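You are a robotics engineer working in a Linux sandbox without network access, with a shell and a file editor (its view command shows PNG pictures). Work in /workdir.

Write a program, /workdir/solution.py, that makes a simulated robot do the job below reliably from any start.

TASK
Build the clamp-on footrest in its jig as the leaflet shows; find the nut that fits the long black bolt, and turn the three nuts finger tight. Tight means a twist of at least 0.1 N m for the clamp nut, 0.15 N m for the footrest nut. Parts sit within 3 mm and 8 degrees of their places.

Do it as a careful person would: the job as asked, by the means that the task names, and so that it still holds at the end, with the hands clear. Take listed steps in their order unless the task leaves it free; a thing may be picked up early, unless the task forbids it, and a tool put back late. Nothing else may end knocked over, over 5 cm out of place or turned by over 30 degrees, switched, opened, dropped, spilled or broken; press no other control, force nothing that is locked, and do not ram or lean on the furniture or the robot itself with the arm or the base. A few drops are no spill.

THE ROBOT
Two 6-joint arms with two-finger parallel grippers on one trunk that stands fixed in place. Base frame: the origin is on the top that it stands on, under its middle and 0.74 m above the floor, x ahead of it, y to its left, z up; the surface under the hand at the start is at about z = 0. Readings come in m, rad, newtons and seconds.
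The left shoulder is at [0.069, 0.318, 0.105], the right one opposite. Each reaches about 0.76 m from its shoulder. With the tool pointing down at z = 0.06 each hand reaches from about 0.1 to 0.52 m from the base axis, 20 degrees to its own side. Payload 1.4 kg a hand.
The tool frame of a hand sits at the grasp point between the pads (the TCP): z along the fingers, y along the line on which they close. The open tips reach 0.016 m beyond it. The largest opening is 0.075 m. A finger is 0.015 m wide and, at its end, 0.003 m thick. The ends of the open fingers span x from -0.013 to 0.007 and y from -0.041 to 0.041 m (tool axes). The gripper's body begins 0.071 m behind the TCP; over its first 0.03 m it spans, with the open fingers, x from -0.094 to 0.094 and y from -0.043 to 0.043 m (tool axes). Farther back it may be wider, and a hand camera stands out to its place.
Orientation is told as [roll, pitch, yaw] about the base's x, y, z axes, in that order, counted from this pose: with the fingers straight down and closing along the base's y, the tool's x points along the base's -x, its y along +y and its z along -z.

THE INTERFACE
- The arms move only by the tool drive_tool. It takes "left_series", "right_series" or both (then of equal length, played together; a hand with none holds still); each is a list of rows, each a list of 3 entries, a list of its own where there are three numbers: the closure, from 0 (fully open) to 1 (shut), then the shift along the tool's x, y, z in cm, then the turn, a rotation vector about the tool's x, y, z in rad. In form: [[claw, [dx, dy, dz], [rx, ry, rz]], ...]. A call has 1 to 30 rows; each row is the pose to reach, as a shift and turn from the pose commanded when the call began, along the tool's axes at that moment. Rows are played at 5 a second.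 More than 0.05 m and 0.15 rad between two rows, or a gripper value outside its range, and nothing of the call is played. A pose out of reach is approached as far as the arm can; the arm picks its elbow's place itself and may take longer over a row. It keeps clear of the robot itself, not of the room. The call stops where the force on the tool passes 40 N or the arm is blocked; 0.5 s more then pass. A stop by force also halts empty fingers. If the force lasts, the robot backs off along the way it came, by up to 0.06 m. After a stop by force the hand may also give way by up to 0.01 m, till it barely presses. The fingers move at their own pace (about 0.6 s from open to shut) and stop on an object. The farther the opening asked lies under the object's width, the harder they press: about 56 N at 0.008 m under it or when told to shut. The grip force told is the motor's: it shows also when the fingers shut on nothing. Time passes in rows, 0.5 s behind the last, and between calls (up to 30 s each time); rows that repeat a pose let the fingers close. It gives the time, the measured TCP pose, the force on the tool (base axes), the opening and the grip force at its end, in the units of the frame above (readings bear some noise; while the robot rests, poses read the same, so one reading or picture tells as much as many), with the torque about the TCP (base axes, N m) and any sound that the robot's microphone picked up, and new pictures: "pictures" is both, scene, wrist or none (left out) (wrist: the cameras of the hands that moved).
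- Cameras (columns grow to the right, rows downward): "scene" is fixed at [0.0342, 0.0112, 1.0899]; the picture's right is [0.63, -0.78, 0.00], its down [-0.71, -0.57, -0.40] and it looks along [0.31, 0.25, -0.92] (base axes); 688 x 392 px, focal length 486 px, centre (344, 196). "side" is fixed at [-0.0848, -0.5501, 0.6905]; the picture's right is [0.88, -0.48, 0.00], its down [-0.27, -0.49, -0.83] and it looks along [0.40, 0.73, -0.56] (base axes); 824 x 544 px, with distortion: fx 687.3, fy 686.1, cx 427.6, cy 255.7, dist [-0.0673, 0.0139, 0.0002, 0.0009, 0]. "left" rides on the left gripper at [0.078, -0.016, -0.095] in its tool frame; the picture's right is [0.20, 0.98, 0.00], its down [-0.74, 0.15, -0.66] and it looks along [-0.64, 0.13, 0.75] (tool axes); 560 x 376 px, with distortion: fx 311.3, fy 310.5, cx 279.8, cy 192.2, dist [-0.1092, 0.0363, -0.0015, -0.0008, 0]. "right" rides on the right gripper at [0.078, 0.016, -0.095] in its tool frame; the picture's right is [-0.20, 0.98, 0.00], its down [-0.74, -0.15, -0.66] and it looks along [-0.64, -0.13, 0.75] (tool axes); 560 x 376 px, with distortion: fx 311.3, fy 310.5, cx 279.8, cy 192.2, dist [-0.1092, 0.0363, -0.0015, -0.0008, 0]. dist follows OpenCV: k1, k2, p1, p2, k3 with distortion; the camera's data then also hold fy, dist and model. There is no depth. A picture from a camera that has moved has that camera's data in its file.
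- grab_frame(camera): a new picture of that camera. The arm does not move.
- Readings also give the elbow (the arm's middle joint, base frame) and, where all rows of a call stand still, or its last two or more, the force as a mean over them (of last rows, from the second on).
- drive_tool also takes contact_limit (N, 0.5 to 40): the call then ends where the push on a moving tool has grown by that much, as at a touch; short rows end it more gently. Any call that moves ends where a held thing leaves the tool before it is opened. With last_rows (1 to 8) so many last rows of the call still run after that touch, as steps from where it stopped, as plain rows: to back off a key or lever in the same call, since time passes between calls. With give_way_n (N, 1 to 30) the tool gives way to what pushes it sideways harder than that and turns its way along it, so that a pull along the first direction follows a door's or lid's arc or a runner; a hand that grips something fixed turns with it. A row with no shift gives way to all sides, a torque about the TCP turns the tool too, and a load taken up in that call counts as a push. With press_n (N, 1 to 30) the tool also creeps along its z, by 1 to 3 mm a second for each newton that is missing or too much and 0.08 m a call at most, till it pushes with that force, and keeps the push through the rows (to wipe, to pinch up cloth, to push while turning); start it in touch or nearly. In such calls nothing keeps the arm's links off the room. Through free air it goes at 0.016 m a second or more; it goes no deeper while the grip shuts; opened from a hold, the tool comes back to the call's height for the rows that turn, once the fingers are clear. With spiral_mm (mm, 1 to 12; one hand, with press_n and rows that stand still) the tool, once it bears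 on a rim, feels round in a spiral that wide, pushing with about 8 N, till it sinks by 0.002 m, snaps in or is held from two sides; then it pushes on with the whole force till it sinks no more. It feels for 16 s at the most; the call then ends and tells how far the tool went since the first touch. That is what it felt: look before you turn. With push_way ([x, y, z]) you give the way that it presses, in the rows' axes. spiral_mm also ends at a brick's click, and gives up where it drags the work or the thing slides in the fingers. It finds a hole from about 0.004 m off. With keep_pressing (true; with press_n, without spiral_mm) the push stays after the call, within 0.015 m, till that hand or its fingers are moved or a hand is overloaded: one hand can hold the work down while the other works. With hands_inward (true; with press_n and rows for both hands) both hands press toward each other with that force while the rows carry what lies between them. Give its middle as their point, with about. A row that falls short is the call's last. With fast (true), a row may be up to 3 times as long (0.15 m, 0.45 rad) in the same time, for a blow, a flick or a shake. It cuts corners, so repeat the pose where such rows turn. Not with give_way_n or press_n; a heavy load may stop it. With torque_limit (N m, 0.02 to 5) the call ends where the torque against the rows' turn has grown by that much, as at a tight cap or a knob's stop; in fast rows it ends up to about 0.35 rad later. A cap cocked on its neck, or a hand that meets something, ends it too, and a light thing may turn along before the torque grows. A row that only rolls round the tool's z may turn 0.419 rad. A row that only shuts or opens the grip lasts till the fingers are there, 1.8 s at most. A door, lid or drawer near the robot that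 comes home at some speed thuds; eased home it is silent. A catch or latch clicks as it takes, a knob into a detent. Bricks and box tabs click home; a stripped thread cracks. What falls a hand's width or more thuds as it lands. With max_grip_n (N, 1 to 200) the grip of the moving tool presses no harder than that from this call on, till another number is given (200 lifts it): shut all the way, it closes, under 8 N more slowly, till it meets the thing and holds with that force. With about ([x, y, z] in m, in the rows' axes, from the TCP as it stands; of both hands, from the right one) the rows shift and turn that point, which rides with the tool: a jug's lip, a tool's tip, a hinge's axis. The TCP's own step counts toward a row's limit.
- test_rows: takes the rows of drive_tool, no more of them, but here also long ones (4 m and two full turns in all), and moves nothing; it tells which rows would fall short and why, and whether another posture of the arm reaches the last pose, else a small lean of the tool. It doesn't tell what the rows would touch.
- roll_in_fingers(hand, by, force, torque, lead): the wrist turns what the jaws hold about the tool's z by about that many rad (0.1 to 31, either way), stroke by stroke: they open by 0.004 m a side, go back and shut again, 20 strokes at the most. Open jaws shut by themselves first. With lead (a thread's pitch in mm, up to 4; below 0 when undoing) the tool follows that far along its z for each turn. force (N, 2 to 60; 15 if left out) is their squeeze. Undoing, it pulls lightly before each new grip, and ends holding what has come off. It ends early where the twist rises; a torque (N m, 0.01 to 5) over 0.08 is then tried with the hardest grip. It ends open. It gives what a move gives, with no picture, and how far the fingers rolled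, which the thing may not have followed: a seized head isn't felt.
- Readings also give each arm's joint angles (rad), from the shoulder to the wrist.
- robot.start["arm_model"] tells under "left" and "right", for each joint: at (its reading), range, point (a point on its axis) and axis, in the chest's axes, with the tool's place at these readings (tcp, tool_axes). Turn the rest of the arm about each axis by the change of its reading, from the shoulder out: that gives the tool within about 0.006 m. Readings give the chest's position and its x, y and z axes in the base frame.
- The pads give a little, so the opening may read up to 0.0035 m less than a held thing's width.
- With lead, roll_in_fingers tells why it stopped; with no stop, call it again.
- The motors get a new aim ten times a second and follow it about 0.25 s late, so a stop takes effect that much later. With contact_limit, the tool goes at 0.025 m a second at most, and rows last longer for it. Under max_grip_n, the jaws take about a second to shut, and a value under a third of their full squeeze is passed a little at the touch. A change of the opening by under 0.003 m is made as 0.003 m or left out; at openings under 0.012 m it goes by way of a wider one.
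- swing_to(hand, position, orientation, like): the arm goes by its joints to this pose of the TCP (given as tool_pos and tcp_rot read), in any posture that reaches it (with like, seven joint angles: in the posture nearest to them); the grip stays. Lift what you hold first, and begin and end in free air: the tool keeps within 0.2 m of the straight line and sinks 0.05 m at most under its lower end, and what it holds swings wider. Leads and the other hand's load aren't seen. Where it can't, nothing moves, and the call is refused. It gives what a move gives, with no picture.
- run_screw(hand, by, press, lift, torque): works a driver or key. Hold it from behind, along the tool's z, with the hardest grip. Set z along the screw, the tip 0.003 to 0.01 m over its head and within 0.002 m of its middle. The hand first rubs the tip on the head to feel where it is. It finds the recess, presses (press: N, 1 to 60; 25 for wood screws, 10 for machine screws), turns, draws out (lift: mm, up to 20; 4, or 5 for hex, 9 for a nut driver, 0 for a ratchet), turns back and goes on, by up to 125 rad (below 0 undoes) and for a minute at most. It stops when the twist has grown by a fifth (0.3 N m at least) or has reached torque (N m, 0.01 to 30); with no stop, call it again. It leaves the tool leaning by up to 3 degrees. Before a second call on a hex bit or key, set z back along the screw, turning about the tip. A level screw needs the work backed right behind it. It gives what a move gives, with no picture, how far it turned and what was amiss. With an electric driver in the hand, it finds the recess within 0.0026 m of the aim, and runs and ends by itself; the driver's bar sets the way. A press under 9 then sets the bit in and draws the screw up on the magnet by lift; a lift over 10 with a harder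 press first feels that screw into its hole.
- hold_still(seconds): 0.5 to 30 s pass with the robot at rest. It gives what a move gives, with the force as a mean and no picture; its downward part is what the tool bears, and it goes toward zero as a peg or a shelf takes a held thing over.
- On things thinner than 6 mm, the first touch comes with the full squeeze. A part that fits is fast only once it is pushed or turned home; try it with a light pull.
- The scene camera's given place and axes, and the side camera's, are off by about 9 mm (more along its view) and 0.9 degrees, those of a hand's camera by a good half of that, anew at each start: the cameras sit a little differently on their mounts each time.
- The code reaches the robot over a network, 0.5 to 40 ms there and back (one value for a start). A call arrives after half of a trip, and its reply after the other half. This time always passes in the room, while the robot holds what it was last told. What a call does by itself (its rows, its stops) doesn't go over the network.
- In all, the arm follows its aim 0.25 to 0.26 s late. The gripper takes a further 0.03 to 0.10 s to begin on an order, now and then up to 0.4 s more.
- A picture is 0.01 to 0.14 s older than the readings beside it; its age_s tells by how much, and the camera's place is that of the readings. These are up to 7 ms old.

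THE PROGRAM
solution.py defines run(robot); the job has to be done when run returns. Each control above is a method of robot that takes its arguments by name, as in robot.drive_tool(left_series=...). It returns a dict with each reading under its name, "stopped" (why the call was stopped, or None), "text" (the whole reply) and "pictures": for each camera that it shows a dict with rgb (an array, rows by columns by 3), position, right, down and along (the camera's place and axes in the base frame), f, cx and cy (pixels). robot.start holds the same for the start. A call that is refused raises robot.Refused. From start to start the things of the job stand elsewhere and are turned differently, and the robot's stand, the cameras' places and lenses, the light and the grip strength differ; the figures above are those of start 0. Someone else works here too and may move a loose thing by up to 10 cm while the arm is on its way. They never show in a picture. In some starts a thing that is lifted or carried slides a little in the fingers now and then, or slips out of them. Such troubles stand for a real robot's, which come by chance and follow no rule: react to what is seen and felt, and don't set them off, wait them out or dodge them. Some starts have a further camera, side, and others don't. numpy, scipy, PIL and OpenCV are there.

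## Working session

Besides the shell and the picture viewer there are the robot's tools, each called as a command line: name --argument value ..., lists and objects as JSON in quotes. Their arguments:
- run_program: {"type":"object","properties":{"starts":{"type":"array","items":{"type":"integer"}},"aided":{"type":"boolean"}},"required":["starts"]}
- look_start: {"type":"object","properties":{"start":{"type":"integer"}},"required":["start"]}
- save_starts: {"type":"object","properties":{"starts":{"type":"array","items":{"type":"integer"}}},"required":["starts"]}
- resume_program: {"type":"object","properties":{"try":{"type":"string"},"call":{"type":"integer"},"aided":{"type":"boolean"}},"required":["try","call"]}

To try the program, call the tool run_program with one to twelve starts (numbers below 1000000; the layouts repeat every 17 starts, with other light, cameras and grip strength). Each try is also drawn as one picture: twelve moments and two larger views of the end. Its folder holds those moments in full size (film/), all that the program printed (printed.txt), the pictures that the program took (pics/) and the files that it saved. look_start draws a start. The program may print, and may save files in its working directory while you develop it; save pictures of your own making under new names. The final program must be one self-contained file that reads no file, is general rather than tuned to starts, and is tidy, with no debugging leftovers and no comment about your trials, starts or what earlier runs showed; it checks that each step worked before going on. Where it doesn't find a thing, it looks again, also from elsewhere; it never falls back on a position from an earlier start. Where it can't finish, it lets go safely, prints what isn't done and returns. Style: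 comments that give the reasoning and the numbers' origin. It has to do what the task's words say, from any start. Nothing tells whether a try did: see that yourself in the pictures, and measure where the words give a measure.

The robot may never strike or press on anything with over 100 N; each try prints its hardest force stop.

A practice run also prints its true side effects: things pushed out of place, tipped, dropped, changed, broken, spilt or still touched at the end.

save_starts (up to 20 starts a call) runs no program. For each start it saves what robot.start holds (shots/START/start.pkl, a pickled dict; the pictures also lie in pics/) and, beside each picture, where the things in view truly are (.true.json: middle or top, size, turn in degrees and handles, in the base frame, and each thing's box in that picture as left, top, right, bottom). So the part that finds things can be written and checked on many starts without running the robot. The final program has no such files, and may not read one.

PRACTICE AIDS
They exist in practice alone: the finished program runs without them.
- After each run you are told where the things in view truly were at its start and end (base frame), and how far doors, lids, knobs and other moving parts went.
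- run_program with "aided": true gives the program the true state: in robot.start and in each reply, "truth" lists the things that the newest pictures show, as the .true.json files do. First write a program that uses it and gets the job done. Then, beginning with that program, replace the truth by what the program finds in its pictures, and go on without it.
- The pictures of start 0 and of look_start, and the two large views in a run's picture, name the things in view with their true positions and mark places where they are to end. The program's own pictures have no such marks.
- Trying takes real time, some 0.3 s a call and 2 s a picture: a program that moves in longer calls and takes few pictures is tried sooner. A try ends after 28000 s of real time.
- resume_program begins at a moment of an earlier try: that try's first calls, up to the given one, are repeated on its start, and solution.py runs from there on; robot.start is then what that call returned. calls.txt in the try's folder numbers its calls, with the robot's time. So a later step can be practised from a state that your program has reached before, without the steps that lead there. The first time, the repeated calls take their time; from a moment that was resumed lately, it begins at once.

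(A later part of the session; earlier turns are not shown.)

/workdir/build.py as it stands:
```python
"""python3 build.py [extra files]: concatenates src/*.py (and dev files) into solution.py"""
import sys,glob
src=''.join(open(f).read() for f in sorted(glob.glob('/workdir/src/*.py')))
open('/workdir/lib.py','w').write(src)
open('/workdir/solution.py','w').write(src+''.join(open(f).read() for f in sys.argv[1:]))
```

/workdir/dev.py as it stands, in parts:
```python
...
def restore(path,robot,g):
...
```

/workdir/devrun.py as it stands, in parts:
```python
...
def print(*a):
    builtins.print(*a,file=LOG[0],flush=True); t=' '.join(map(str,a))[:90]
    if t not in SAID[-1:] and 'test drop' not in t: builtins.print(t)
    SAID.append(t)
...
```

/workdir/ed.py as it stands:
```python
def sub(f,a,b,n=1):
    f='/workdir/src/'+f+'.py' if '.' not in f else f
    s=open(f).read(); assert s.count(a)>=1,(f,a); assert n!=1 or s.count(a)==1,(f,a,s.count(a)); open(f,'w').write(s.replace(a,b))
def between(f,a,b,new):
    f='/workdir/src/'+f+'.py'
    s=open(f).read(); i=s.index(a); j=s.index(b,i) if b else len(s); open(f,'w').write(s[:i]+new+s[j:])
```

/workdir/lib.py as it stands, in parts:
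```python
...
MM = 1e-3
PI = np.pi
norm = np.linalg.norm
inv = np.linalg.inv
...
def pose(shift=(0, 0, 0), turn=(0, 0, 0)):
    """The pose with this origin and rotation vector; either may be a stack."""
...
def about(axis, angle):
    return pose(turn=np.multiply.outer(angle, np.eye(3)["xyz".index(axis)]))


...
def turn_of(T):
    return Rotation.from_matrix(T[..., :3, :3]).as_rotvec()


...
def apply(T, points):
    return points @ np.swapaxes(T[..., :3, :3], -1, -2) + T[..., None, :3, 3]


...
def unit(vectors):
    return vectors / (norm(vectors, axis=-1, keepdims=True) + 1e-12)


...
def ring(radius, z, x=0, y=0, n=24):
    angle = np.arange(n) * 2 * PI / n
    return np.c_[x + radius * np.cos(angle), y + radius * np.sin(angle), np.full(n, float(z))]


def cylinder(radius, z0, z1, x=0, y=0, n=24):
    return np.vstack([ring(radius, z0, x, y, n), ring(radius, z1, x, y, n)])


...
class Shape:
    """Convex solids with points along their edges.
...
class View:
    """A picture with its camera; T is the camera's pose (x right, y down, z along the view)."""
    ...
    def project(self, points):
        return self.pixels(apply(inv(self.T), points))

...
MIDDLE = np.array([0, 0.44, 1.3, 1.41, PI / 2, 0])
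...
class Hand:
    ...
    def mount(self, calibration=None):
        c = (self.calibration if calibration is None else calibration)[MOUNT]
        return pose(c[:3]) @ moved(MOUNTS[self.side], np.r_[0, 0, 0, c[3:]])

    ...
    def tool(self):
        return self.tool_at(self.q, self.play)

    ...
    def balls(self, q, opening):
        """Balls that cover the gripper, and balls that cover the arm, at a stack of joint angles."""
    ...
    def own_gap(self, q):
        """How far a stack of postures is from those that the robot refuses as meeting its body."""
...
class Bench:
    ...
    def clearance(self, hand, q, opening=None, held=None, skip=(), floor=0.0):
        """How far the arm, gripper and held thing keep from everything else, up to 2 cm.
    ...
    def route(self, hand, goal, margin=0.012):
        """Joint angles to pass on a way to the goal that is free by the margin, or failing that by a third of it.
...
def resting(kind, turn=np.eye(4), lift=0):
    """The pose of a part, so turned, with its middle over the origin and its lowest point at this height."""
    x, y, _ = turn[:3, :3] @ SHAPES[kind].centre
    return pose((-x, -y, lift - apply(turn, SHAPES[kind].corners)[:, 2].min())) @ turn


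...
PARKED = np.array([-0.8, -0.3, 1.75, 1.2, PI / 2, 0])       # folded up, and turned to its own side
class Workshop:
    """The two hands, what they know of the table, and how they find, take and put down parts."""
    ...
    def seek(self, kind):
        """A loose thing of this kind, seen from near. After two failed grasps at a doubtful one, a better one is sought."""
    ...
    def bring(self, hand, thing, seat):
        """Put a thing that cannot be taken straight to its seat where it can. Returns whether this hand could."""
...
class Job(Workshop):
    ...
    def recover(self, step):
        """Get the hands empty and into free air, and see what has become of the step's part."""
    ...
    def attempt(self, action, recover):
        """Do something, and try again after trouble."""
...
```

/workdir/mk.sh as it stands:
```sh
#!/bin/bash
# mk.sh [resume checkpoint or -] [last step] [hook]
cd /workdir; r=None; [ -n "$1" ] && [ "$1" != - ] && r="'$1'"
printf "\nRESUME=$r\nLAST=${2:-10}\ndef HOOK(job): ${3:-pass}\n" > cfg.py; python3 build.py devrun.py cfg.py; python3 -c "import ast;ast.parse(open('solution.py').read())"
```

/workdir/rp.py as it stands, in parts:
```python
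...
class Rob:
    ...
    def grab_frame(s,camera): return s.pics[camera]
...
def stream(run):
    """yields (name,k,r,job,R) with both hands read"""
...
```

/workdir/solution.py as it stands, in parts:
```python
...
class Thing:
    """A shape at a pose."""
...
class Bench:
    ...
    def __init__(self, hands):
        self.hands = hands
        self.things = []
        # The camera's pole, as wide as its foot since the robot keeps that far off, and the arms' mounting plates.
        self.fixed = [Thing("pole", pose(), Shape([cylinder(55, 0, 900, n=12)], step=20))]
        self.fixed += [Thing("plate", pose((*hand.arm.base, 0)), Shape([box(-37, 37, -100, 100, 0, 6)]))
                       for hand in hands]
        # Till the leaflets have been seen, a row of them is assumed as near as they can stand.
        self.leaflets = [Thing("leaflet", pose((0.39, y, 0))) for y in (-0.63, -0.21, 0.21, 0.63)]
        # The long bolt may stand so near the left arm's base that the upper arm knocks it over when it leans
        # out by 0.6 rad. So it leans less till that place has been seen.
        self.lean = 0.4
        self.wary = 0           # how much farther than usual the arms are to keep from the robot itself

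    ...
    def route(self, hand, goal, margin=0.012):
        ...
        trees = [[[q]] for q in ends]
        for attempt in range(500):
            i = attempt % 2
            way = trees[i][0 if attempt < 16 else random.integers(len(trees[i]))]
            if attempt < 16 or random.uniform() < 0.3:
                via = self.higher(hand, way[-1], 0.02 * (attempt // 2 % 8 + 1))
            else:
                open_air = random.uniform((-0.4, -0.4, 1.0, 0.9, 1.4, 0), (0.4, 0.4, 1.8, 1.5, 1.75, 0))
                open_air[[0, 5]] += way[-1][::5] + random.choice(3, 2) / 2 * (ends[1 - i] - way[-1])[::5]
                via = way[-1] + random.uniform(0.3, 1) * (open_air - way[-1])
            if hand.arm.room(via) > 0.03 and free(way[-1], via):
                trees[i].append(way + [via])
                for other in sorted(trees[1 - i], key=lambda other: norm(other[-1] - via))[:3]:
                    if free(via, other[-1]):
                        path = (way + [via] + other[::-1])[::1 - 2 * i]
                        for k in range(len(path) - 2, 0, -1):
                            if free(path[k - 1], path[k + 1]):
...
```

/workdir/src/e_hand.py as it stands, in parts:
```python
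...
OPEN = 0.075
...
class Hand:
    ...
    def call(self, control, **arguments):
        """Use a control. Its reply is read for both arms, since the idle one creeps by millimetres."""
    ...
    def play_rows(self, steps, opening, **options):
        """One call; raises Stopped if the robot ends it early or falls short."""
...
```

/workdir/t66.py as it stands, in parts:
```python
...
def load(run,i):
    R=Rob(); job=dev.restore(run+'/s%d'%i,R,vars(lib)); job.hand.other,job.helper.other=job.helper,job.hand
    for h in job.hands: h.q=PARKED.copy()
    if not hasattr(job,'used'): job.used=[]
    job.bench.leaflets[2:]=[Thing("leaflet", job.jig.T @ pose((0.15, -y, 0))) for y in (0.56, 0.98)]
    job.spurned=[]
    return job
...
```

```bash
cd /workdir && cat > t68.py <<'E'
from rp import *
tot=0
for run in sorted(glob.glob('runs/037*')+glob.glob('runs/043*')):
    f=open(run+'/log.pkl','rb')
    while True:
        try: n,k,r=pickle.load(f)
        except EOFError: break
        if n=='drive_tool':
            tot+=1; rows=k.get('left_series') or k.get('right_series'); v=np.array([x[2] for x in rows])
            if len(v)>1 and norm(np.diff(v,axis=0),axis=1).max()>3: print(run[-3:],r['_n'],len(v),r['stopped'],[w for key,w in r.items() if 'reach' in key],round(r['time']-last,1))
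        if 'time' in r: last=r['time']
print(tot)
E
python3 t68.py | tail -12
```

```text
197 708 30 None [] 6.6
197 713 29 None [] 6.3
197 720 29 None [] 6.3
197 726 29 None [] 6.3
197 733 30 None [] 6.6
197 740 29 None [] 6.3
197 747 29 None [] 6.3
197 754 29 None [] 6.4
197 760 29 None [] 6.4
197 801 29 None [] 6.3
197 806 30 None [] 6.5
9666
```

```bash
cd /workdir && cat > e.py <<'E'
from ed import *
between('e_hand','    def rows(self, steps, opening):','    def play_rows(','''    def rows(self, steps, opening):
        """The rows of a call. Their turns run on past half a turn, or a long row would be taken the wrong way round."""
        rows, last = [], np.zeros(3)
        for T in steps:
            turn = turn_of(T)
            last = min(turn, turn - 2 * PI * unit(turn), key=lambda option: norm(option - last))
            rows.append([float(1 - opening / OPEN), (100 * T[:3, 3]).tolist(), last.tolist()])
        return {self.side + "_series": rows}

''')
E
python3 e.py && grep -n "def rows" -A14 src/e_hand.py | tail -8 && cat >> devrun.py <<'E'

def CARRY(job,i,spots):
    """practice only: carries a part to these spots in turn"""
    step=job.steps[i]; normal=Workshop.put_downs
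    for spot in spots:
        def put(s,hand,kind,seat,lying,drops=None):
            yield pose((*spot,0))@about('z',np.arange(0,2*PI,PI/12))@resting(kind),resting(kind)
        def go():
            thing=job.seek(step.kind); Workshop.put_downs=put
            try: print('carry',spot,job.bring(job.hand,thing,job.jig.T@step.seat))
            finally: Workshop.put_downs=normal
        job.attempt(go,lambda: job.recover(step))
E
grep checkpoint runs/043_start192/notes.txt | tr '\n' ' '; grep checkpoint runs/043_start197/notes.txt | tail -1
./mk.sh 043_start192 7 "CARRY(job,5,[(-0.033,0.114),(0.0,0.085),(0.08,0.03),(-0.06,0.075),(0.055,0.06),(-0.033,0.114)])"
```

```text
237-        return {self.side + "_series": rows}
238-
239-    def play_rows(self, steps, opening, **options):
240-        """One call; raises Stopped if the robot ends it early or falls short."""
241-        reply = self.call("drive_tool", **self.rows(steps, opening), **options)
242-        self.opening = opening
243-        short = [why for key, why in reply.items() if "out of reach" in key]
244-        if short or reply["stopped"]:
checkpoint 0 call 102 checkpoint 1 call 146 checkpoint 2 call 194 checkpoint 3 call 248 checkpoint 4 call 292 checkpoint 5 call 397 checkpoint 6 call 453 checkpoint 7 call 776 checkpoint 8 call 826 checkpoint 9 call 873 checkpoint 10 call 1278 checkpoint 9 call 972
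```

resume_program --try "043_start192" --call 397 --aided true

```text
start 192: the program ran to its end; ended at 1920 s after 368 calls; force stops 1, the hardest at 40 N; side effects: none; picture: runs/045_start192/film.png
truly, at the start (base frame, m): clamp u-bolt middle [0.233, 0.385, 0.033], turned -90.0 degrees; long black footrest bolt middle [0.233, 0.474, 0.053], turned -55.0 degrees; crash bar tube middle [0.362, 0.328, 0.014], turned -80.0 degrees; clamp saddle middle [0.473, 0.432, 0.007], turned 122.0 degrees; footrest bracket middle [0.215, 0.139, 0.009], turned -78.0 degrees; footrest rubber middle [0.414, 0.473, 0.036], turned 4.0 degrees; footrest washer middle [0.392, 0.087, 0.01], turned -129.0 degrees; clamp nut middle [0.144, 0.385, 0.006], turned -47.0 degrees; clamp nut middle [0.055, 0.103, 0.006], turned 19.0 degrees; footrest nut middle [0.113, 0.23, 0.007], turned 171.0 degrees; large bezel middle [0.343, -0.185, 0.007], turned -90.0 degrees; warning bulb middle [0.223, -0.308, 0.016], turned -90.0 degrees; warning bulb middle [0.223, -0.266, 0.016], turned -90.0 degrees; leaflet middle [0.607, -0.355, 0.133], turned -90.0 degrees; speedometer middle [0.25, -0.19, 0.013], turned -90.0 degrees; small bezel middle [0.338, -0.103, 0.007], turned -90.0 degrees
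truly, at the end (base frame, m): clamp u-bolt middle [0.348, 0.26, 0.042], turned -90.0 degrees; long black footrest bolt middle [0.349, 0.188, 0.099], turned -90.0 degrees; crash bar tube middle [0.347, 0.26, 0.034], turned -90.0 degrees; clamp saddle middle [0.348, 0.26, 0.049], turned 90.0 degrees; footrest bracket middle [0.349, 0.233, 0.059], turned -90.0 degrees; footrest rubber middle [0.414, 0.473, 0.036], turned 4.0 degrees; footrest washer middle [0.392, 0.087, 0.01], turned -129.0 degrees; clamp nut middle [0.144, 0.385, 0.006], turned -47.0 degrees; clamp nut middle [0.154, 0.123, 0.006], turned 26.0 degrees; footrest nut middle [0.113, 0.23, 0.007], turned 171.0 degrees; warning bulb middle [0.223, -0.35, 0.016], turned -90.0 degrees; warning bulb middle [0.223, -0.308, 0.016], turned -90.0 degrees; warning bulb middle [0.223, -0.266, 0.016], turned -90.0 degrees; friction plate middle [0.275, -0.735, 0.012], turned -90.0 degrees; friction plate middle [0.142, -0.735, 0.012], turned -90.0 degrees; speedometer middle [0.25, -0.19, 0.013], turned -90.0 degrees
resumed 043_start192/s5
carry (-0.033, 0.114) True
carry (0.0, 0.085) True
carry (0.08, 0.03) True
Trouble: no free way
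carry (-0.06, 0.075) True
Trouble: the left arm stopped: stopped in row 1 (left hand): the force on the tool passed 
Trouble: no free way
FAILED clamp nut given up after 8 tries
Trouble: no free way
```

```bash
cd /workdir && cp old/final_039/solution.py solution.py; cut -c1-170 runs/045_start192/notes.txt | head -80
```

```text
resumed 043_start192/s5
inspect clamp nut 3 [0.53 0.39] clamp nut [52.2,107.3,0.0] 0.0  
bring left clamp nut 0.06 lean 0.10 slant 0 width 12.9
 over 0.49 [0.5,0.0,0.0]
 at [-0.2,0.3,-0.0] 5.5 [0.5, -2.6, 0.1]
 held 0.58 0.58 -2.0 -2.0
put down clamp nut [-33.0,114.0,0.0] 0.0
 held 0.43 0.43 -0.5 -0.5
carry (-0.033, 0.114) True
inspect clamp nut 3 [0.5  0.37] clamp nut [-31.9,114.1,0.0] 0.0  
bring left clamp nut 0.49 lean 0.80 slant 0 width 12.9
 over 0.48 [2.5,-3.5,0.0]
 at [0.6,-0.0,-0.5] 5.3 [-0.1, -0.1, 2.0]
 held 0.40 0.22 1.5 -0.5
put down clamp nut [0.0,85.0,0.0] 0.0
 held 0.36 0.25 0.5 -0.5
carry (0.0, 0.085) True
inspect clamp nut 3 [0.54 0.36] clamp nut [-1.4,88.4,-0.0] 0.0  
bring left clamp nut 0.49 lean 0.80 slant 0 width 12.9
 over 0.45 [2.0,-4.0,0.0]
 at [0.2,-0.1,0.1] 5.3 [2.6, 0.6, -0.9]
 held 0.44 0.27 1.0 -0.5
put down clamp nut [80.0,30.0,0.0] 0.0
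 held 0.40 0.27 0.5 -0.5
carry (0.08, 0.03) True
inspect clamp nut 3 [0.47 0.29] clamp nut [82.2,32.9,0.0] 0.0  
bring left clamp nut 0.36 lean 0.70 slant 0 width 12.9
 over 0.45 [-3.5,-3.0,0.0]
 at [-0.2,-0.2,0.0] 5.3 [0.6, -1.1, 0.7]
 held 0.45 0.41 0.5 -0.5
put down clamp nut [-60.0,75.0,0.0] 0.0
Trouble: no free way
 held 0.41 0.40 0.0 -0.5
put down clamp nut [298.2,443.9,0.0] 0.0
 held 0.49 0.48 0.0 -0.5
inspect clamp nut 3 [0.45 0.38] clamp nut [295.1,435.5,0.0] 0.0  
bring left clamp nut 0.36 lean 0.70 slant 0 width 12.9
 over 0.5 [-0.5,1.5,0.0]
 at [0.6,0.4,0.3] 5.3 [-0.5, 1.1, 2.6]
 held 0.61 0.61 -1.0 -1.0
put down clamp nut [-60.0,75.0,0.0] 0.0
Trouble: no free way
 held 0.56 0.56 -1.0 -1.0
put down clamp nut [358.2,403.9,0.0] 0.0
 held 0.54 0.54 -1.0 -1.0
inspect clamp nut 3 [0.4  0.34] clamp nut [362.8,403.6,0.0] 0.0  
bring left clamp nut 0.36 lean 0.70 slant 0 width 12.9
 over 0.29 [4.5,1.5,0.0]
 at [-0.5,-0.5,0.3] 5.3 [-0.5, -0.4, 1.2]
 held 0.56 0.34 1.0 -0.5
put down clamp nut [-60.0,75.0,0.0] 0.0
Trouble: no free way
 held 0.52 0.28 1.0 -0.5
put down clamp nut [218.2,43.9,0.0] 0.0
 held 0.50 0.31 0.5 -0.5
inspect clamp nut 3 [0.48 0.37] clamp nut [212.5,45.8,0.0] 0.0  
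bring left clamp nut 0.25 lean 0.60 slant 0 width 12.9
 over 0.58 [2.0,1.5,0.0]
 at [-0.0,0.4,-0.0] 5.4 [-0.6, -1.0, 2.1]
 held 0.49 0.44 0.5 -0.5
put down clamp nut [-60.0,75.0,0.0] 0.0
Trouble: no free way
 held 0.46 0.37 1.0 -0.5
put down clamp nut [338.2,443.9,0.0] 0.0
 held 0.53 0.40 1.0 -0.5
inspect clamp nut 3 [0.49 0.32] clamp nut [335.4,439.6,0.0] 0.0  
bring left clamp nut 0.25 lean 0.60 slant 0 width 12.9
 over 0.48 [0.5,2.5,0.0]
 at [0.2,0.6,-0.1] 5.4 [0.5, -1.6, 2.3]
 held 0.56 0.56 -0.5 -0.5
put down clamp nut [-60.0,75.0,0.0] 0.0
  short None
 held 0.41 0.41 -1.0 -1.0
carry (-0.06, 0.075) True
inspect clamp nut 3 [0.43 0.33] clamp nut [-62.4,69.8,0.0] 0.0  
bring left clamp nut 0.49 lean 0.80 slant 0 width 12.9
 over 0.26 [3.5,3.5,0.0]
 at [-0.5,-0.2,-0.1] 5.3 [-2.9, -2.2, -0.3]
Trouble: the left arm stopped: stopped in row 1 (left hand): the force on the tool passed its limit at 40 N (the readings are from after the stop); the commanded pose is 
inspect clamp nut 0 [0. 0.] clamp nut [146.8,389.1,0.0] 0.0  
```

View /workdir/runs/045_start192/film.png

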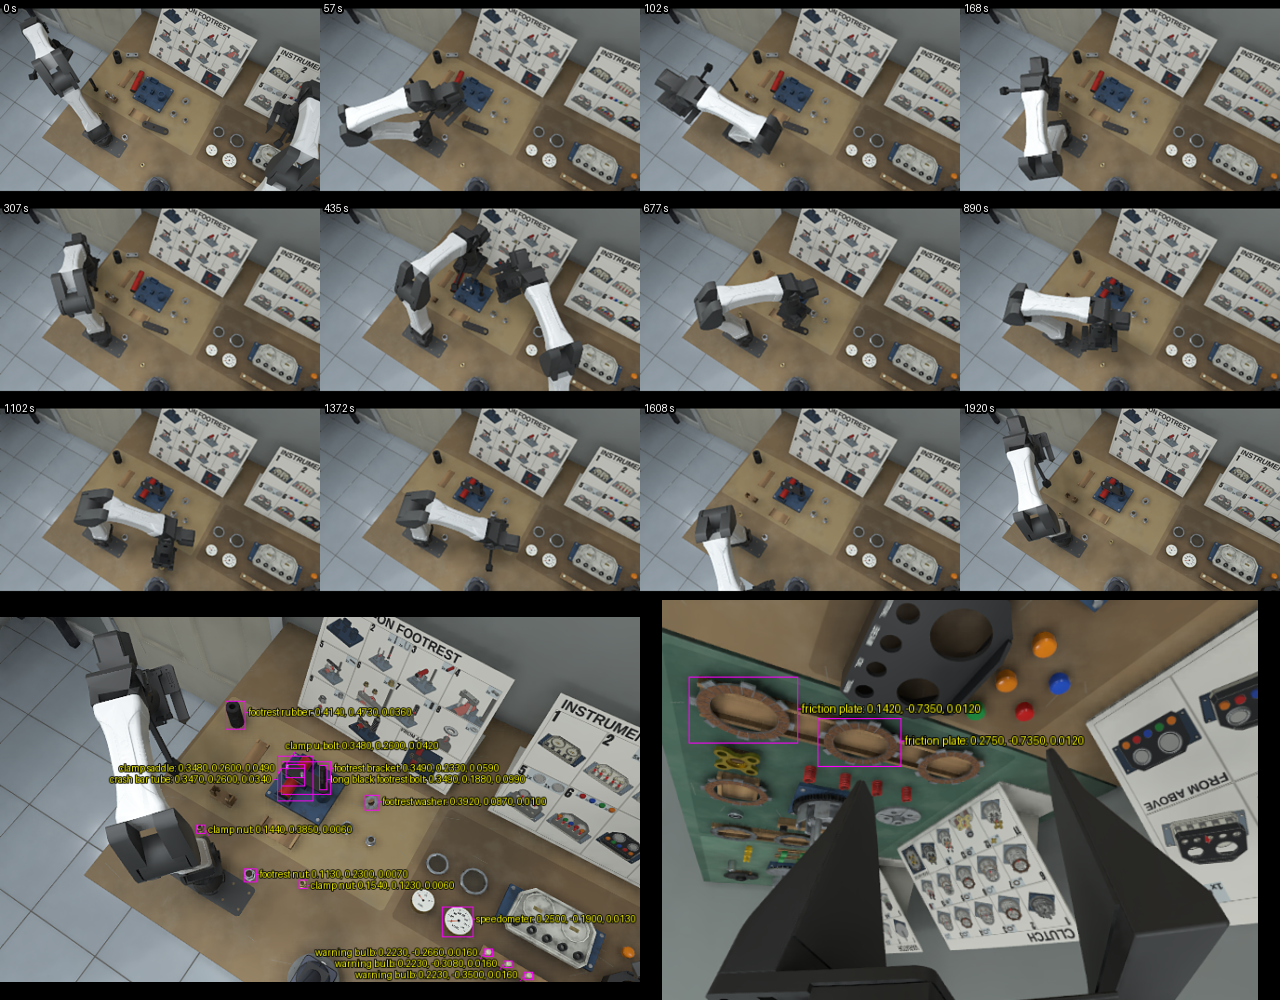

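```bash
cd /workdir && cut -c1-150 runs/045_start192/notes.txt | sed -n 81,104p; cat > t69.py <<'E'
from rp import *
np.set_printoptions(precision=3,suppress=True)
hist=[]
for n,k,r,job,R in stream('runs/045_start192'):
    if 'left_tool_pos' in r:
        h=job.hand; g,rad,arm,th=h.balls(h.q[None],h.width)
        hist.append((r['_n'],n,len(k.get('left_series',[])),r['left_tool_pos'],r['left_force'],r['left_width'],round(float(h.own_gap(h.q))*1e3),round(float((norm(g[0,:,:2],axis=1)-rad).min())*1e3),str(r['stopped'])[:30],[w[:60] for key,w in r.items() if 'reach' in key]))
i=next(i for i,x in enumerate(hist) if 'stopped in' in x[8])
for x in hist[i-5:i+6]: print(*x)
E
python3 t69.py
```

```text
inspect clamp nut 3 [0.5  0.33] clamp nut [-60.2,67.8,0.0] 0.0  
bring left clamp nut 2.34 lean 0.80 slant 0 width 12.9
  short None
  short None
 over 0.34 [3.5,2.0,0.0]
 at [0.2,0.5,-0.8] 5.3 [0.8, 0.4, -1.5]
 held 0.42 0.19 1.5 -0.5
put down clamp nut [55.0,60.0,0.0] 0.0
Trouble: no free way
 held 0.42 0.18 1.5 -0.5
put down clamp nut [298.2,483.9,0.0] 0.0
Trouble: no free way
 held 0.47 0.24 1.5 -0.5
put down clamp nut [258.2,43.9,0.0] 0.0
Trouble: no free way
 held 0.30 0.14 1.5 -0.5
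put down clamp nut [138.2,43.9,0.0] 0.0
Trouble: no free way
 held 0.38 0.19 1.5 -0.5
put down clamp nut [158.2,83.9,0.0] 0.0
Trouble: no free way
 held 0.41 0.20 2.0 -0.5
put down clamp nut [158.2,3.9,0.0] 0.0
Trouble: no free wayTraceback (most recent call last):
  File "/workdir/t69.py", line 7, in <module>
    hist.append((r['_n'],n,len(k.get('left_series',[])),r['left_tool_pos'],r['left_force'],r['left_width'],round(float(h.own_gap(h.q))*1e3),round(float((norm(g[0,:,:2],axis=1)-rad).min())*1e3),str(r['stopped'])[:30],[w[:60] for key,w in r.items() if 'reach' in key]))
                 ~^^^^^^
KeyError: '_n'
```

```bash
cd /workdir && sed -i "s/r\['_n'\],n,len/r.get('_n'),n,len/" t69.py && python3 t69.py; cut -c1-150 runs/045_start192/notes.txt | sed -n 105,130p
```

```text
667 drive_tool 7 [-0.0557, 0.0636, 0.0378] [-0.1, 0.5, 1.2] 0.0226 36 78 None []
668 drive_tool 3 [-0.0536, 0.0632, 0.0372] [-0.4, 0.2, 1.8] 0.0226 34 77 None []
669 drive_tool 7 [-0.0525, 0.0629, 0.0292] [0.6, 1.2, 0.7] 0.0226 33 75 None []
670 drive_tool 3 [-0.0554, 0.0625, 0.029] [3.3, 1.4, 0.4] 0.0226 35 77 None []
671 drive_tool 3 [-0.0559, 0.0636, 0.029] [-2.9, -2.2, -0.3] 0.0226 37 79 None []
672 drive_tool 2 [-0.0564, 0.0631, 0.0324] [0.3, -0.2, 1.0] 0.0118 37 79 stopped in row 1 (left hand):  []
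673 drive_tool 2 [-0.0559, 0.0627, 0.0323] [0.1, 1.1, 0.8] 0.0229 36 78 None []
674 swing_to 0 [-0.0559, 0.0628, 0.0324] [0.1, 0.2, -1.1] 0.0229 36 78 None []
675 drive_tool 11 [-0.0547, 0.0629, 0.0664] [-1.0, 0.5, -2.6] 0.0229 35 78 None []
676 drive_tool 0 [-0.0548, 0.0628, 0.0666] [-0.1, 0.2, -1.5] 0.0229 35 78 None []
677 drive_tool 2 [-0.0549, 0.0627, 0.0667] [-0.8, 0.6, -2.7] 0.0229 35 78 None []
 held 0.41 0.22 1.5 -0.5
put down clamp nut [118.2,3.9,0.0] 0.0
Trouble: no free way
FAILED clamp nut given up after 8 tries
 held 0.42 0.24 2.0 -0.5
put down clamp nut [198.2,3.9,0.0] 0.0
Trouble: no free way
 held 0.42 0.19 2.0 -0.5
put down clamp nut [338.2,483.9,0.0] 0.0
Trouble: no free way
 held 0.46 0.22 2.0 -0.5
put down clamp nut [118.2,83.9,0.0] 0.0
Trouble: no free way
 held 0.45 0.21 2.0 -0.5
put down clamp nut [238.2,3.9,0.0] 0.0
Trouble: no free way
 held 0.45 0.22 2.0 -0.5
put down clamp nut [158.2,503.9,0.0] 0.0
Trouble: no free way
 held 0.47 0.27 2.0 -0.5
put down clamp nut [158.2,123.9,0.0] 0.0
 held 0.51 0.26 1.5 -0.5
```

```bash
cd /workdir && cat > t70.py <<'E'
from rp import *
import time
np.set_printoptions(precision=3,suppress=True)
best=None; states=[]
for n,k,r,job,R in stream('runs/045_start192'):
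    h=job.hand
    if n=='grab_frame' and k['camera']=='left':
        v=View(r['pictures']['left']); v.T=h.tool@h.mount()
        px=v.project(np.array([[0,0,0],[0,0,0.1]]))
        loc=apply(inv(v.T),np.array([[0,0,0.05]]))[0]
        if loc[2]>0.1 and (abs(px-(280,130))<(200,125)).all():
            s=-abs(v.T[2,2])
            if best is None or s>best[0]: best=s,r['pictures']['left']['rgb'].copy(),v
    if 'left_tool_pos' in r and r['left_tool_pos'][0]<-0.04 and r['left_tool_pos'][1]<0.1 and 0.05<r['left_tool_pos'][2]<0.08: states.append(h.q.copy())
pickle.dump(states,open('states.pkl','wb')); print(len(states))
img=np.ascontiguousarray(best[1][...,::-1]); v=best[2]
img=cv2.resize(img,None,fx=2,fy=2)
for rad,z,c in((55,0,(0,0,255)),(55,30,(0,0,255)),(35,60,(0,255,0)),(35,100,(0,255,0)),(35,150,(0,255,0))):
    cv2.polylines(img,[np.round(2*v.project(ring(rad,z,n=40)*MM)).astype(np.int32)],True,c,1)
cv2.imwrite('v/pole2.png',img)
E
python3 t70.py
```

```text
11
```

View /workdir/v/pole2.png

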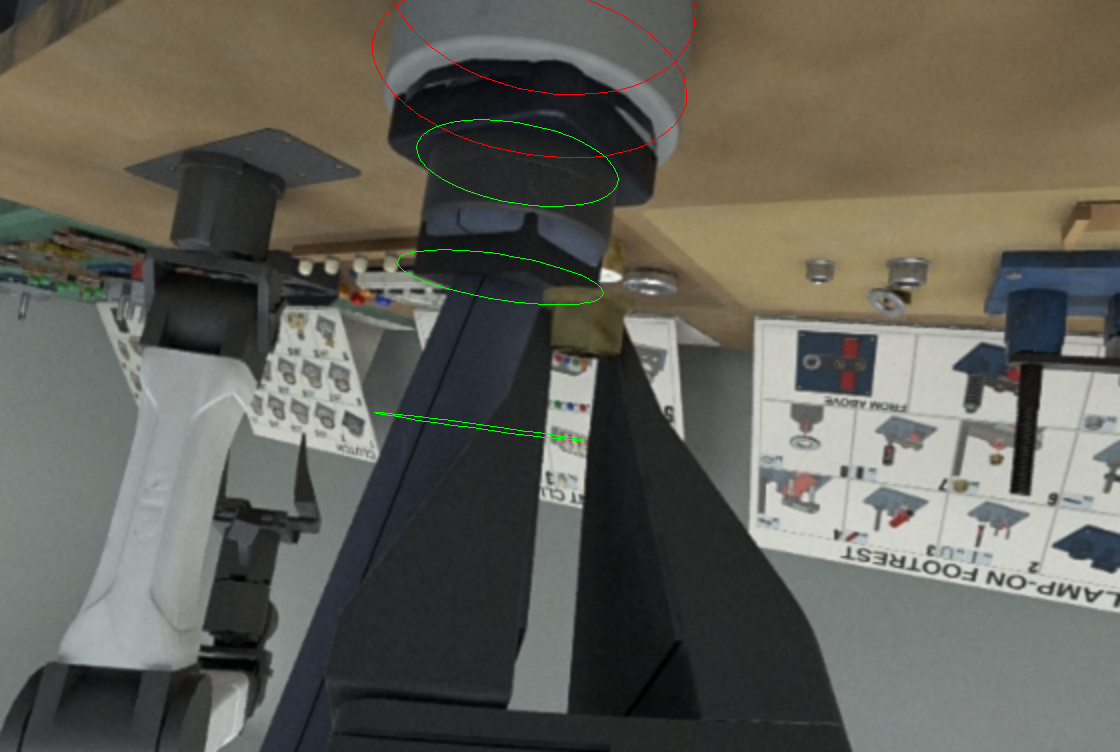

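```bash
cd /workdir && cat > t71.py <<'E'
from rp import *
import time
np.set_printoptions(precision=2,suppress=True)
R=Rob(); job=dev.restore('043_start192/s5',R,vars(lib)); job.hand.other,job.helper.other=job.helper,job.hand
job.helper.q=PARKED.copy(); h=job.hand; h.width=0.012; b=job.bench
S=pickle.load(open('states.pkl','rb'))
goals=[PARKED,np.r_[0,MIDDLE[1:5],2.],np.r_[0.9,MIDDLE[1:5],-2.]]
for name,shape in (('old',b.fixed[0].shape),('new',Shape([cylinder(55,0,70,n=12),cylinder(38,70,900,n=12)],step=20))):
    b.fixed[0].shape=shape
    for q in S[1::3]:
        h.q=q; line='%s %s %.1f own %.1f:'%(name,q,b.clearance(h,q)[0]*1e3,h.own_gap(q)*1e3)
        for g in goals:
            t=time.time()
            try: line+=' %d'%len(b.route(h,g))
            except Trouble: line+=' X'
            line+='(%.0fs)'%(time.time()-t)
        print(line,flush=True)
E
timeout 550 python3 t71.py
```

```text
old [ 2.27 -0.05  2.21  0.92  2.22  1.44] 3.6 own 23.6: X(19s) X(18s) X(15s)
old [2.39 0.04 2.12 1.12 2.41 1.74] 20.0 own 35.1: X(22s) X(21s) X(19s)
old [2.38 0.01 2.17 1.04 2.42 1.67] 19.9 own 32.7: X(22s) X(21s) X(19s)
old [2.38 0.02 2.15 1.06 2.42 1.68] 19.3 own 32.0: X(22s) X(21s) X(19s)
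new [ 2.27 -0.05  2.21  0.92  2.22  1.44] 15.3 own 23.6: X(22s) X(22s) X(19s)
new [2.39 0.04 2.12 1.12 2.41 1.74] 20.0 own 35.1: X(23s) X(22s) X(20s)
new [2.38 0.01 2.17 1.04 2.42 1.67] 19.9 own 32.7: X(21s) X(21s) X(19s)
new [2.38 0.02 2.15 1.06 2.42 1.68] 19.5 own 32.0: X(24s) X(22s) X(18s)
```

```bash
cd /workdir && cat > e.py <<'E'
from ed import *
sub('f_plan','''                open_air[[0, 5]] += way[-1][::5]''','''                open_air[1:3] += np.multiply((-0.5, 0.6), random.uniform() * (attempt > 50))    # drawn in, to pass the pole
                open_air[[0, 5]] += way[-1][::5]''')
sub('f_plan','''        # The camera's pole, as wide as its foot since the robot keeps that far off, and the arms' mounting plates.
        self.fixed = [Thing("pole", pose(), Shape([cylinder(55, 0, 900, n=12)], step=20))]''',
'''        # The camera's pole on its foot, with some millimetres to spare, and the arms' mounting plates.
        self.fixed = [Thing("pole", pose(), Shape([cylinder(55, 0, 70, n=12), cylinder(45, 70, 900, n=12)], step=20))]''')
E
python3 e.py && python3 build.py && cp old/final_039/solution.py solution.py && sed -i "s/(('old',b.fixed\[0\].shape),('new',Shape(\[cylinder(55,0,70,n=12),cylinder(38/(('old',b.fixed[0].shape),('new',Shape([cylinder(55,0,70,n=12),cylinder(45/" t71.py && timeout 550 python3 t71.py
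```

```text
old [ 2.27 -0.05  2.21  0.92  2.22  1.44] 3.6 own 23.6: 3(5s) X(24s) 4(9s)
old [2.39 0.04 2.12 1.12 2.41 1.74] 20.0 own 35.1: 3(5s) 4(20s) 5(3s)
old [2.38 0.01 2.17 1.04 2.42 1.67] 19.9 own 32.7: 3(4s) 4(17s) 4(3s)
old [2.38 0.02 2.15 1.06 2.42 1.68] 19.3 own 32.0: 3(4s) 4(16s) 5(8s)
new [ 2.27 -0.05  2.21  0.92  2.22  1.44] 13.3 own 23.6: 4(5s) X(22s) 5(4s)
new [2.39 0.04 2.12 1.12 2.41 1.74] 20.0 own 35.1: 3(4s) 4(16s) 5(3s)
new [2.38 0.01 2.17 1.04 2.42 1.67] 19.9 own 32.7: 3(4s) 4(17s) 5(3s)
new [2.38 0.02 2.15 1.06 2.42 1.68] 19.5 own 32.0: 3(4s) 4(16s) 5(3s)
```

```bash
cd /workdir && cat > e.py <<'E'
from ed import *
sub('f_plan','''        # The camera's pole on its foot, with some millimetres to spare, and the arms' mounting plates.
        self.fixed = [Thing("pole", pose(), Shape([cylinder(55, 0, 70, n=12), cylinder(45, 70, 900, n=12)], step=20))]''',
'''        # The camera's pole, as wide as its foot since the robot keeps that far off, and the arms' mounting plates.
        self.fixed = [Thing("pole", pose(), Shape([cylinder(55, 0, 900, n=12)], step=20))]''')
E
python3 e.py && python3 build.py && python3 final.py && mkdir -p old/final_046 && cp solution.py old/final_046/ && cp -r src old/src_046 && diff old/final_039/solution.py solution.py
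```

```text
2848 lines
651,652c651,652
< # The robot refuses to bring its gripper, taken as wide open, near its own base and upper arm. These
< # balls (one side, and the camera) and the sizes in own_gap match what test_rows refuses within 5 mm.
---
> # The robot refuses to bring its gripper, taken as wide open, near its own base, its upper arm or the camera's
> # pole. These balls (one side, and the camera) and the sizes in own_gap match what test_rows refuses within 5 mm or so.
768c768
<         gaps = [norm(off - along * (0, 0, 1), axis=-1) - 0.04, norm(off, axis=-1) - 0.0465,
---
>         gaps = [norm(off - along * (0, 0, 1), axis=-1) - 0.04, norm(off, axis=-1) - 0.0465, norm(at[..., :2], axis=-1) - 0.045,
827,828c827,833
<         return {self.side + "_series": [[float(1 - opening / OPEN), (100 * T[:3, 3]).tolist(), turn_of(T).tolist()]
<                                         for T in steps]}
---
>         """The rows of a call. Their turns run on past half a turn, or a long row would be taken the wrong way round."""
>         rows, last = [], np.zeros(3)
>         for T in steps:
>             turn = turn_of(T)
>             last = min(turn, turn - 2 * PI * unit(turn), key=lambda option: norm(option - last))
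>             rows.append([float(1 - opening / OPEN), (100 * T[:3, 3]).tolist(), last.tolist()])
>         return {self.side + "_series": rows}
1045a1051
>                 open_air[1:3] += np.multiply((-0.5, 0.6), random.uniform() * (attempt > 50))    # drawn in, to pass the pole
1701c1707,1708
<             return [own, wall] + [Thing("leaflet", pose(own.T[:3, 3] - (0, y, 0))) for y in (0.52, 0.94)]
---
>             # The work places are about 0.6 m apart, with their leaflets' feet 0.16 m behind the line of the jigs.
>             return [own, wall] + [Thing("leaflet", jig.T @ pose((0.15, -y, 0))) for y in (0.56, 0.98)]
```

run_program --starts '[214]'

```text
start 214: the program ran to its end; ended at 1028 s after 484 calls; force stops 0; side effects: none; picture: runs/046_start214/film.png
truly, at the start (base frame, m): clamp u-bolt middle [0.183, 0.235, 0.033], turned -90.0 degrees; long black footrest bolt middle [0.268, 0.298, 0.053], turned -87.0 degrees; crash bar tube middle [0.073, 0.109, 0.014], turned -127.0 degrees; clamp saddle middle [0.354, 0.31, 0.007], turned 133.0 degrees; footrest bracket middle [0.178, 0.052, 0.012], turned -108.0 degrees; footrest rubber middle [0.33, 0.172, 0.036], turned 145.0 degrees; footrest washer middle [0.336, -0.104, 0.002], turned -88.0 degrees; clamp nut middle [0.27, 0.199, 0.006], turned 162.0 degrees; clamp nut middle [0.156, -0.092, 0.006], turned -141.0 degrees; footrest nut middle [0.457, -0.151, 0.007], turned -95.0 degrees; large bezel middle [0.293, -0.335, 0.007], turned -90.0 degrees; small bezel middle [0.288, -0.253, 0.007], turned -90.0 degrees; leaflet middle [0.517, 0.148, 0.133], turned -92.0 degrees; fuel gauge middle [0.2, -0.261, 0.013], turned -90.0 degrees; speedometer middle [0.2,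 -0.34, 0.013], turned -90.0 degrees; undersize nut middle [0.263, -0.105, 0.007], turned -70.0 degrees
truly, at the end (base frame, m): clamp u-bolt middle [-0.07, 0.114, 0.004], turned -86.0 degrees; long black footrest bolt middle [0.298, 0.038, 0.099], turned 148.0 degrees; crash bar tube middle [0.073, 0.109, 0.014], turned -127.0 degrees; clamp saddle middle [0.354, 0.31, 0.007], turned 133.0 degrees; footrest bracket middle [0.178, 0.052, 0.012], turned -108.0 degrees; footrest rubber middle [0.33, 0.172, 0.036], turned 145.0 degrees; footrest washer middle [0.336, -0.104, 0.002], turned -88.0 degrees; clamp nut middle [0.27, 0.199, 0.006], turned 162.0 degrees; clamp nut middle [0.156, -0.092, 0.006], turned -141.0 degrees; footrest nut middle [0.457, -0.151, 0.007], turned -95.0 degrees; warning bulb middle [0.173, -0.458, 0.016], turned -90.0 degrees; warning bulb middle [0.173, -0.416, 0.016], turned -90.0 degrees; speedometer middle [0.2, -0.34, 0.013], turned -90.0 degrees; large bezel middle [0.293, -0.335, 0.007], turned -90.0 degrees; fuel gauge middle [0.2, -0.261, 0.013], turned -90.0 degrees; small bezel middle [0.288, -0.253, 0.007], turned -90.0 degrees
Trouble: the left arm stopped: stopped in row 5 (left hand): the held thing left the tool; the commanded pose is now the measured one
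Trouble: something is in the fingers' way at the U-bolt
Trouble: something is in the fingers' way at the U-bolt
Trouble: something is in the fingers' way at the U-bolt
Trouble: something is in the fingers' way at the U-bolt
Trouble: something is in the fingers' way at the U-bolt
Trouble: something is in the fingers' way at the U-bolt
Trouble: something is in the fingers' way at the U-bolt
Stopped: given up after 8 tries
Not done: U-bolt, tube, saddle, bracket, clamp nut, clamp nut, rubber, washer, footrest nut
```

View /workdir/runs/046_start214/film.png

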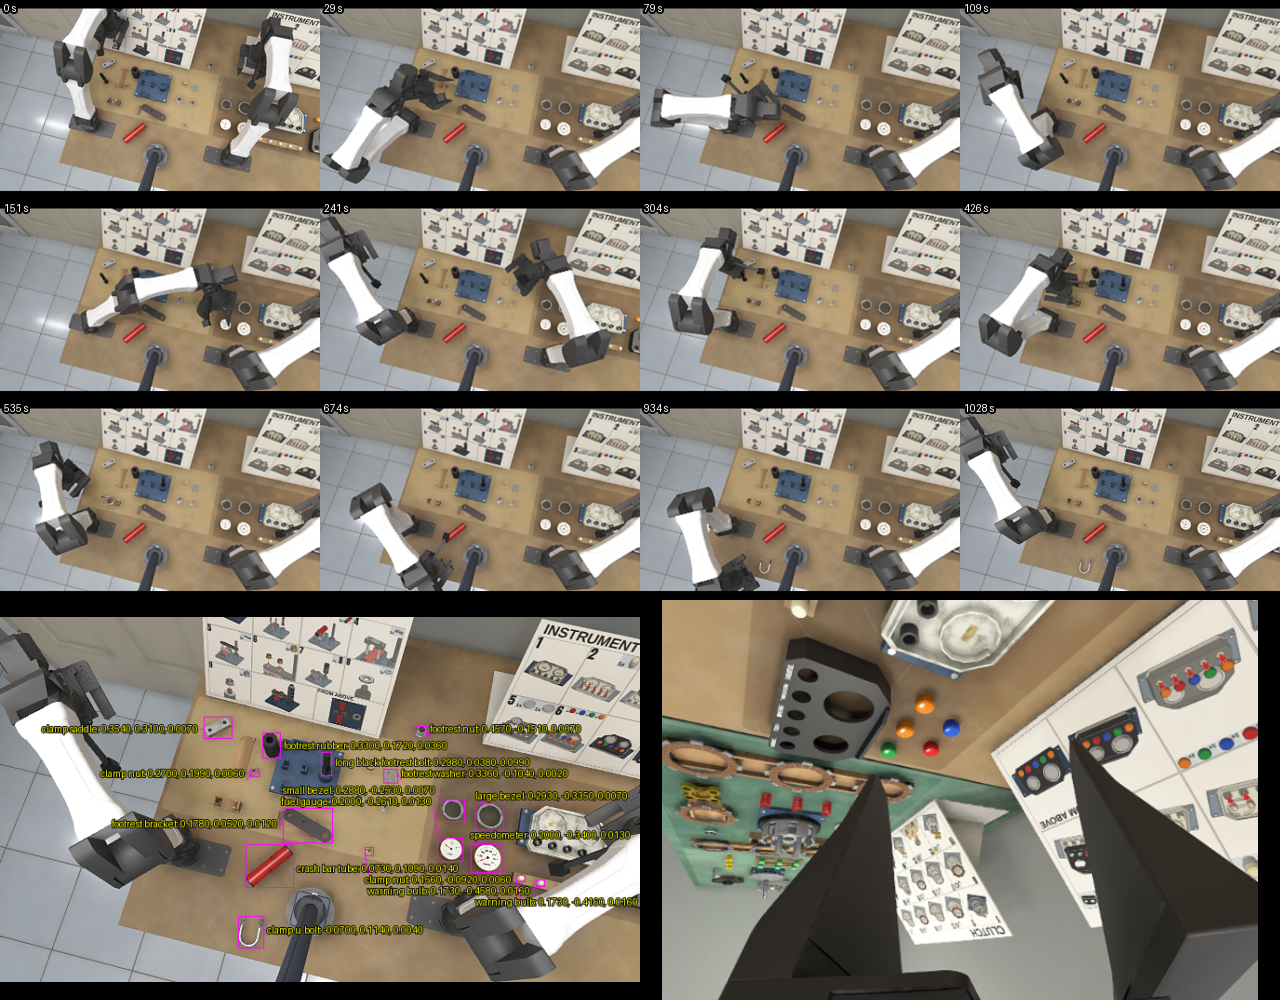

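```bash
cd /workdir; awk '{print $1,$2,$4}' runs/046_start214/calls.txt | sed -n 150,300p | awk '{printf "%s:%s%s ", $1, int($2), substr($3,1,1)}'; ls runs/046_start214/pics | tail -3
```

```text
150:353d 151:353g 152:358d 153:358g 154:365d 155:366d 156:366g 157:369d 158:369g 159:375d 160:375g 161:382d 162:384d 163:384g 164:386d 165:393d 166:395d 167:395g 168:397d 169:399d 170:400d 171:402d 172:403d 173:406d 174:406g 175:408d 176:410d 177:411d 178:412d 179:413s 180:415d 181:416d 182:419d 183:420d 184:420g 185:425d 186:425g 187:430d 188:430g 189:437d 190:439d 191:439g 192:443d 193:443g 194:446d 195:446g 196:455d 197:455g 198:462d 199:463d 200:463g 201:470d 202:470d 203:470g 204:473d 205:473g 206:479d 207:482d 208:482g 209:483t 210:484t 211:484t 212:484t 213:484t 214:485t 215:485t 216:485t 217:485t 218:485t 219:486t 220:486t 221:486t 222:486t 223:486t 224:486t 225:486t 226:487t 227:488t 228:488t 229:489t 230:492t 231:494t 232:495t 233:497t 234:500t 235:500t 236:503t 237:503t 238:504t 239:506t 240:507t 241:507t 242:511t 243:511t 244:512t 245:515t 246:516t 247:516t 248:520t 249:521t 250:521t 251:525t 252:525t 253:526t 254:529t 255:529t 256:530t 257:534t 258:535t 259:535t 260:539t 261:539t 262:540t 263:544t 264:544t 265:545t 266:548t 267:548t 268:549t 269:553t 270:553t 271:554t 272:557t 273:558t 274:558t 275:560t 276:562d 277:566d 278:566g 279:568d 280:569d 281:572d 282:573d 283:575d 284:578d 285:578g 286:589d 287:595d 288:595g 289:596d 290:598d 291:600d 292:601d 293:603d 294:605d 295:606d 296:606g 297:613d 298:617d 299:617g 300:624d 500_left.png
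519_left.json
519_left.png
```

```bash
cd /workdir && awk '{print $1,$2,$4}' runs/046_start214/calls.txt | sed -n 300,400p | awk '{printf "%s:%s%s ", $1, int($2), substr($3,1,1)}'; cat > probe.py <<'E'

def run(robot):
    s=robot.start
    print({k:v for k,v in s.items() if k.startswith('left') or k in('stopped','time')})
    robot.grab_frame(camera='scene'); robot.grab_frame(camera='left')
E
python3 build.py probe.py; grep -n "def righted" -B1 -A12 src/*.py; grep -n "def bare" -A16 src/*.py
```

```text
300:624d 301:630d 302:631d 303:631g 304:634d 305:634g 306:637d 307:637g 308:641d 309:641g 310:645d 311:645g 312:651d 313:653d 314:653g 315:660d 316:663d 317:663g 318:673d 319:673g 320:679d 321:679g 322:683d 323:683g 324:688d 325:694d 326:696d 327:696g 328:698d 329:699d 330:700d 331:702d 332:704d 333:704d 334:707d 335:709d 336:710d 337:713d 338:714d 339:717d 340:718d 341:718g 342:725d 343:729d 344:729g 345:736d 346:741d 347:741g 348:745d 349:751d 350:751g 351:753d 352:754d 353:756d 354:758d 355:758d 356:761d 357:763d 358:764d 359:767d 360:768d 361:771d 362:772d 363:772g 364:775d 365:775g 366:780d 367:780g 368:785d 369:790d 370:790g 371:792d 372:793d 373:795d 374:797d 375:798d 376:799d 377:802d 378:804d 379:805d 380:807d 381:809d 382:811d 383:812d 384:812g 385:819d 386:823d 387:823g 388:830d 389:835d 390:835g 391:840d 392:845d 393:845g 394:847d 395:849d 396:851d 397:852d 398:853d 399:856d 400:858d src/h_find.py-46-
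src/h_find.py:47:def righted(kind, lying):
src/h_find.py-48-    """The resting poses in which a part that has fallen over may be put down, to get it upright.
src/h_find.py-49-
src/h_find.py-50-    Near the table the gripper can lean by 0.7 rad either way. That is enough for a squat part, which falls
src/h_find.py-51-    the rest of the way by itself, and is turned twice if it is upside down. The bracket only has to topple.
src/h_find.py-52-    """
src/h_find.py-53-    if kind == "U-bolt" and tilt_of(lying) > 1:     # it cannot stand on the bare table, and goes to its seat from lying flat
src/h_find.py-54-        return [resting(kind, about("y", PI / 2) @ about("z", np.copysign(PI / 2, lying[2, 1])))]
src/h_find.py-55-    turn = {"saddle": 1.3, "clamp nut": 1.3, "footrest nut": 1.3, "bracket": 0.6}.get(kind)
src/h_find.py-56-    if not turn or tilt_of(lying) < 1:
src/h_find.py-57-        return [resting(kind)]
src/h_find.py-58-    axis = np.cross(lying[:3, 2], (0, 0, 1))
src/h_find.py-59-    axis = unit(axis) if norm(axis) > 0.3 else lying[:3, 0 if kind == "saddle" else 1]
src/h_find.py:137:    def bare(self):
src/h_find.py-138-        """Points of the table, 2 cm apart, with nothing within 3 cm."""
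src/h_find.py-139-        clear = ndimage.minimum_filter(ndimage.uniform_filter(self.shares[0, ..., BARE], 5), 21, mode="constant") > 0.5
src/h_find.py-140-        return self.place(np.argwhere(clear[::8, ::8]) * 8)
src/h_find.py-141-
src/h_find.py-142-    def peaks(self, kind, rest, yaws, count, known=()):
src/h_find.py-143-        """Poses (the rest pose, turned and shifted) at which the kind's colour fills its shape and no more.
src/h_find.py-144-
src/h_find.py-145-        They lie where bare table is near, and outside of the known things.
src/h_find.py-146-        """
src/h_find.py-147-        shape, colour = SHAPES[kind], LOOKS[kind][0]
src/h_find.py-148-        margin = 0.02 if kind == "leaflet" else 0.007
src/h_find.py-149-        reach = int((norm(apply(rest, shape.corners)[:, :2], axis=1).max() + margin) / self.STEP) + 1
src/h_find.py-150-        steps = np.arange(-reach, reach + 1) * self.STEP
src/h_find.py-151-        points = grid(self.LEVELS, steps, steps)[:, [1, 2, 0]]
src/h_find.py-152-        distance = shape.distance(apply(inv(rest), points), 2 * margin).reshape(-1, len(steps), len(steps))
src/h_find.py-153-        inside = distance < 0.5 * MM
```

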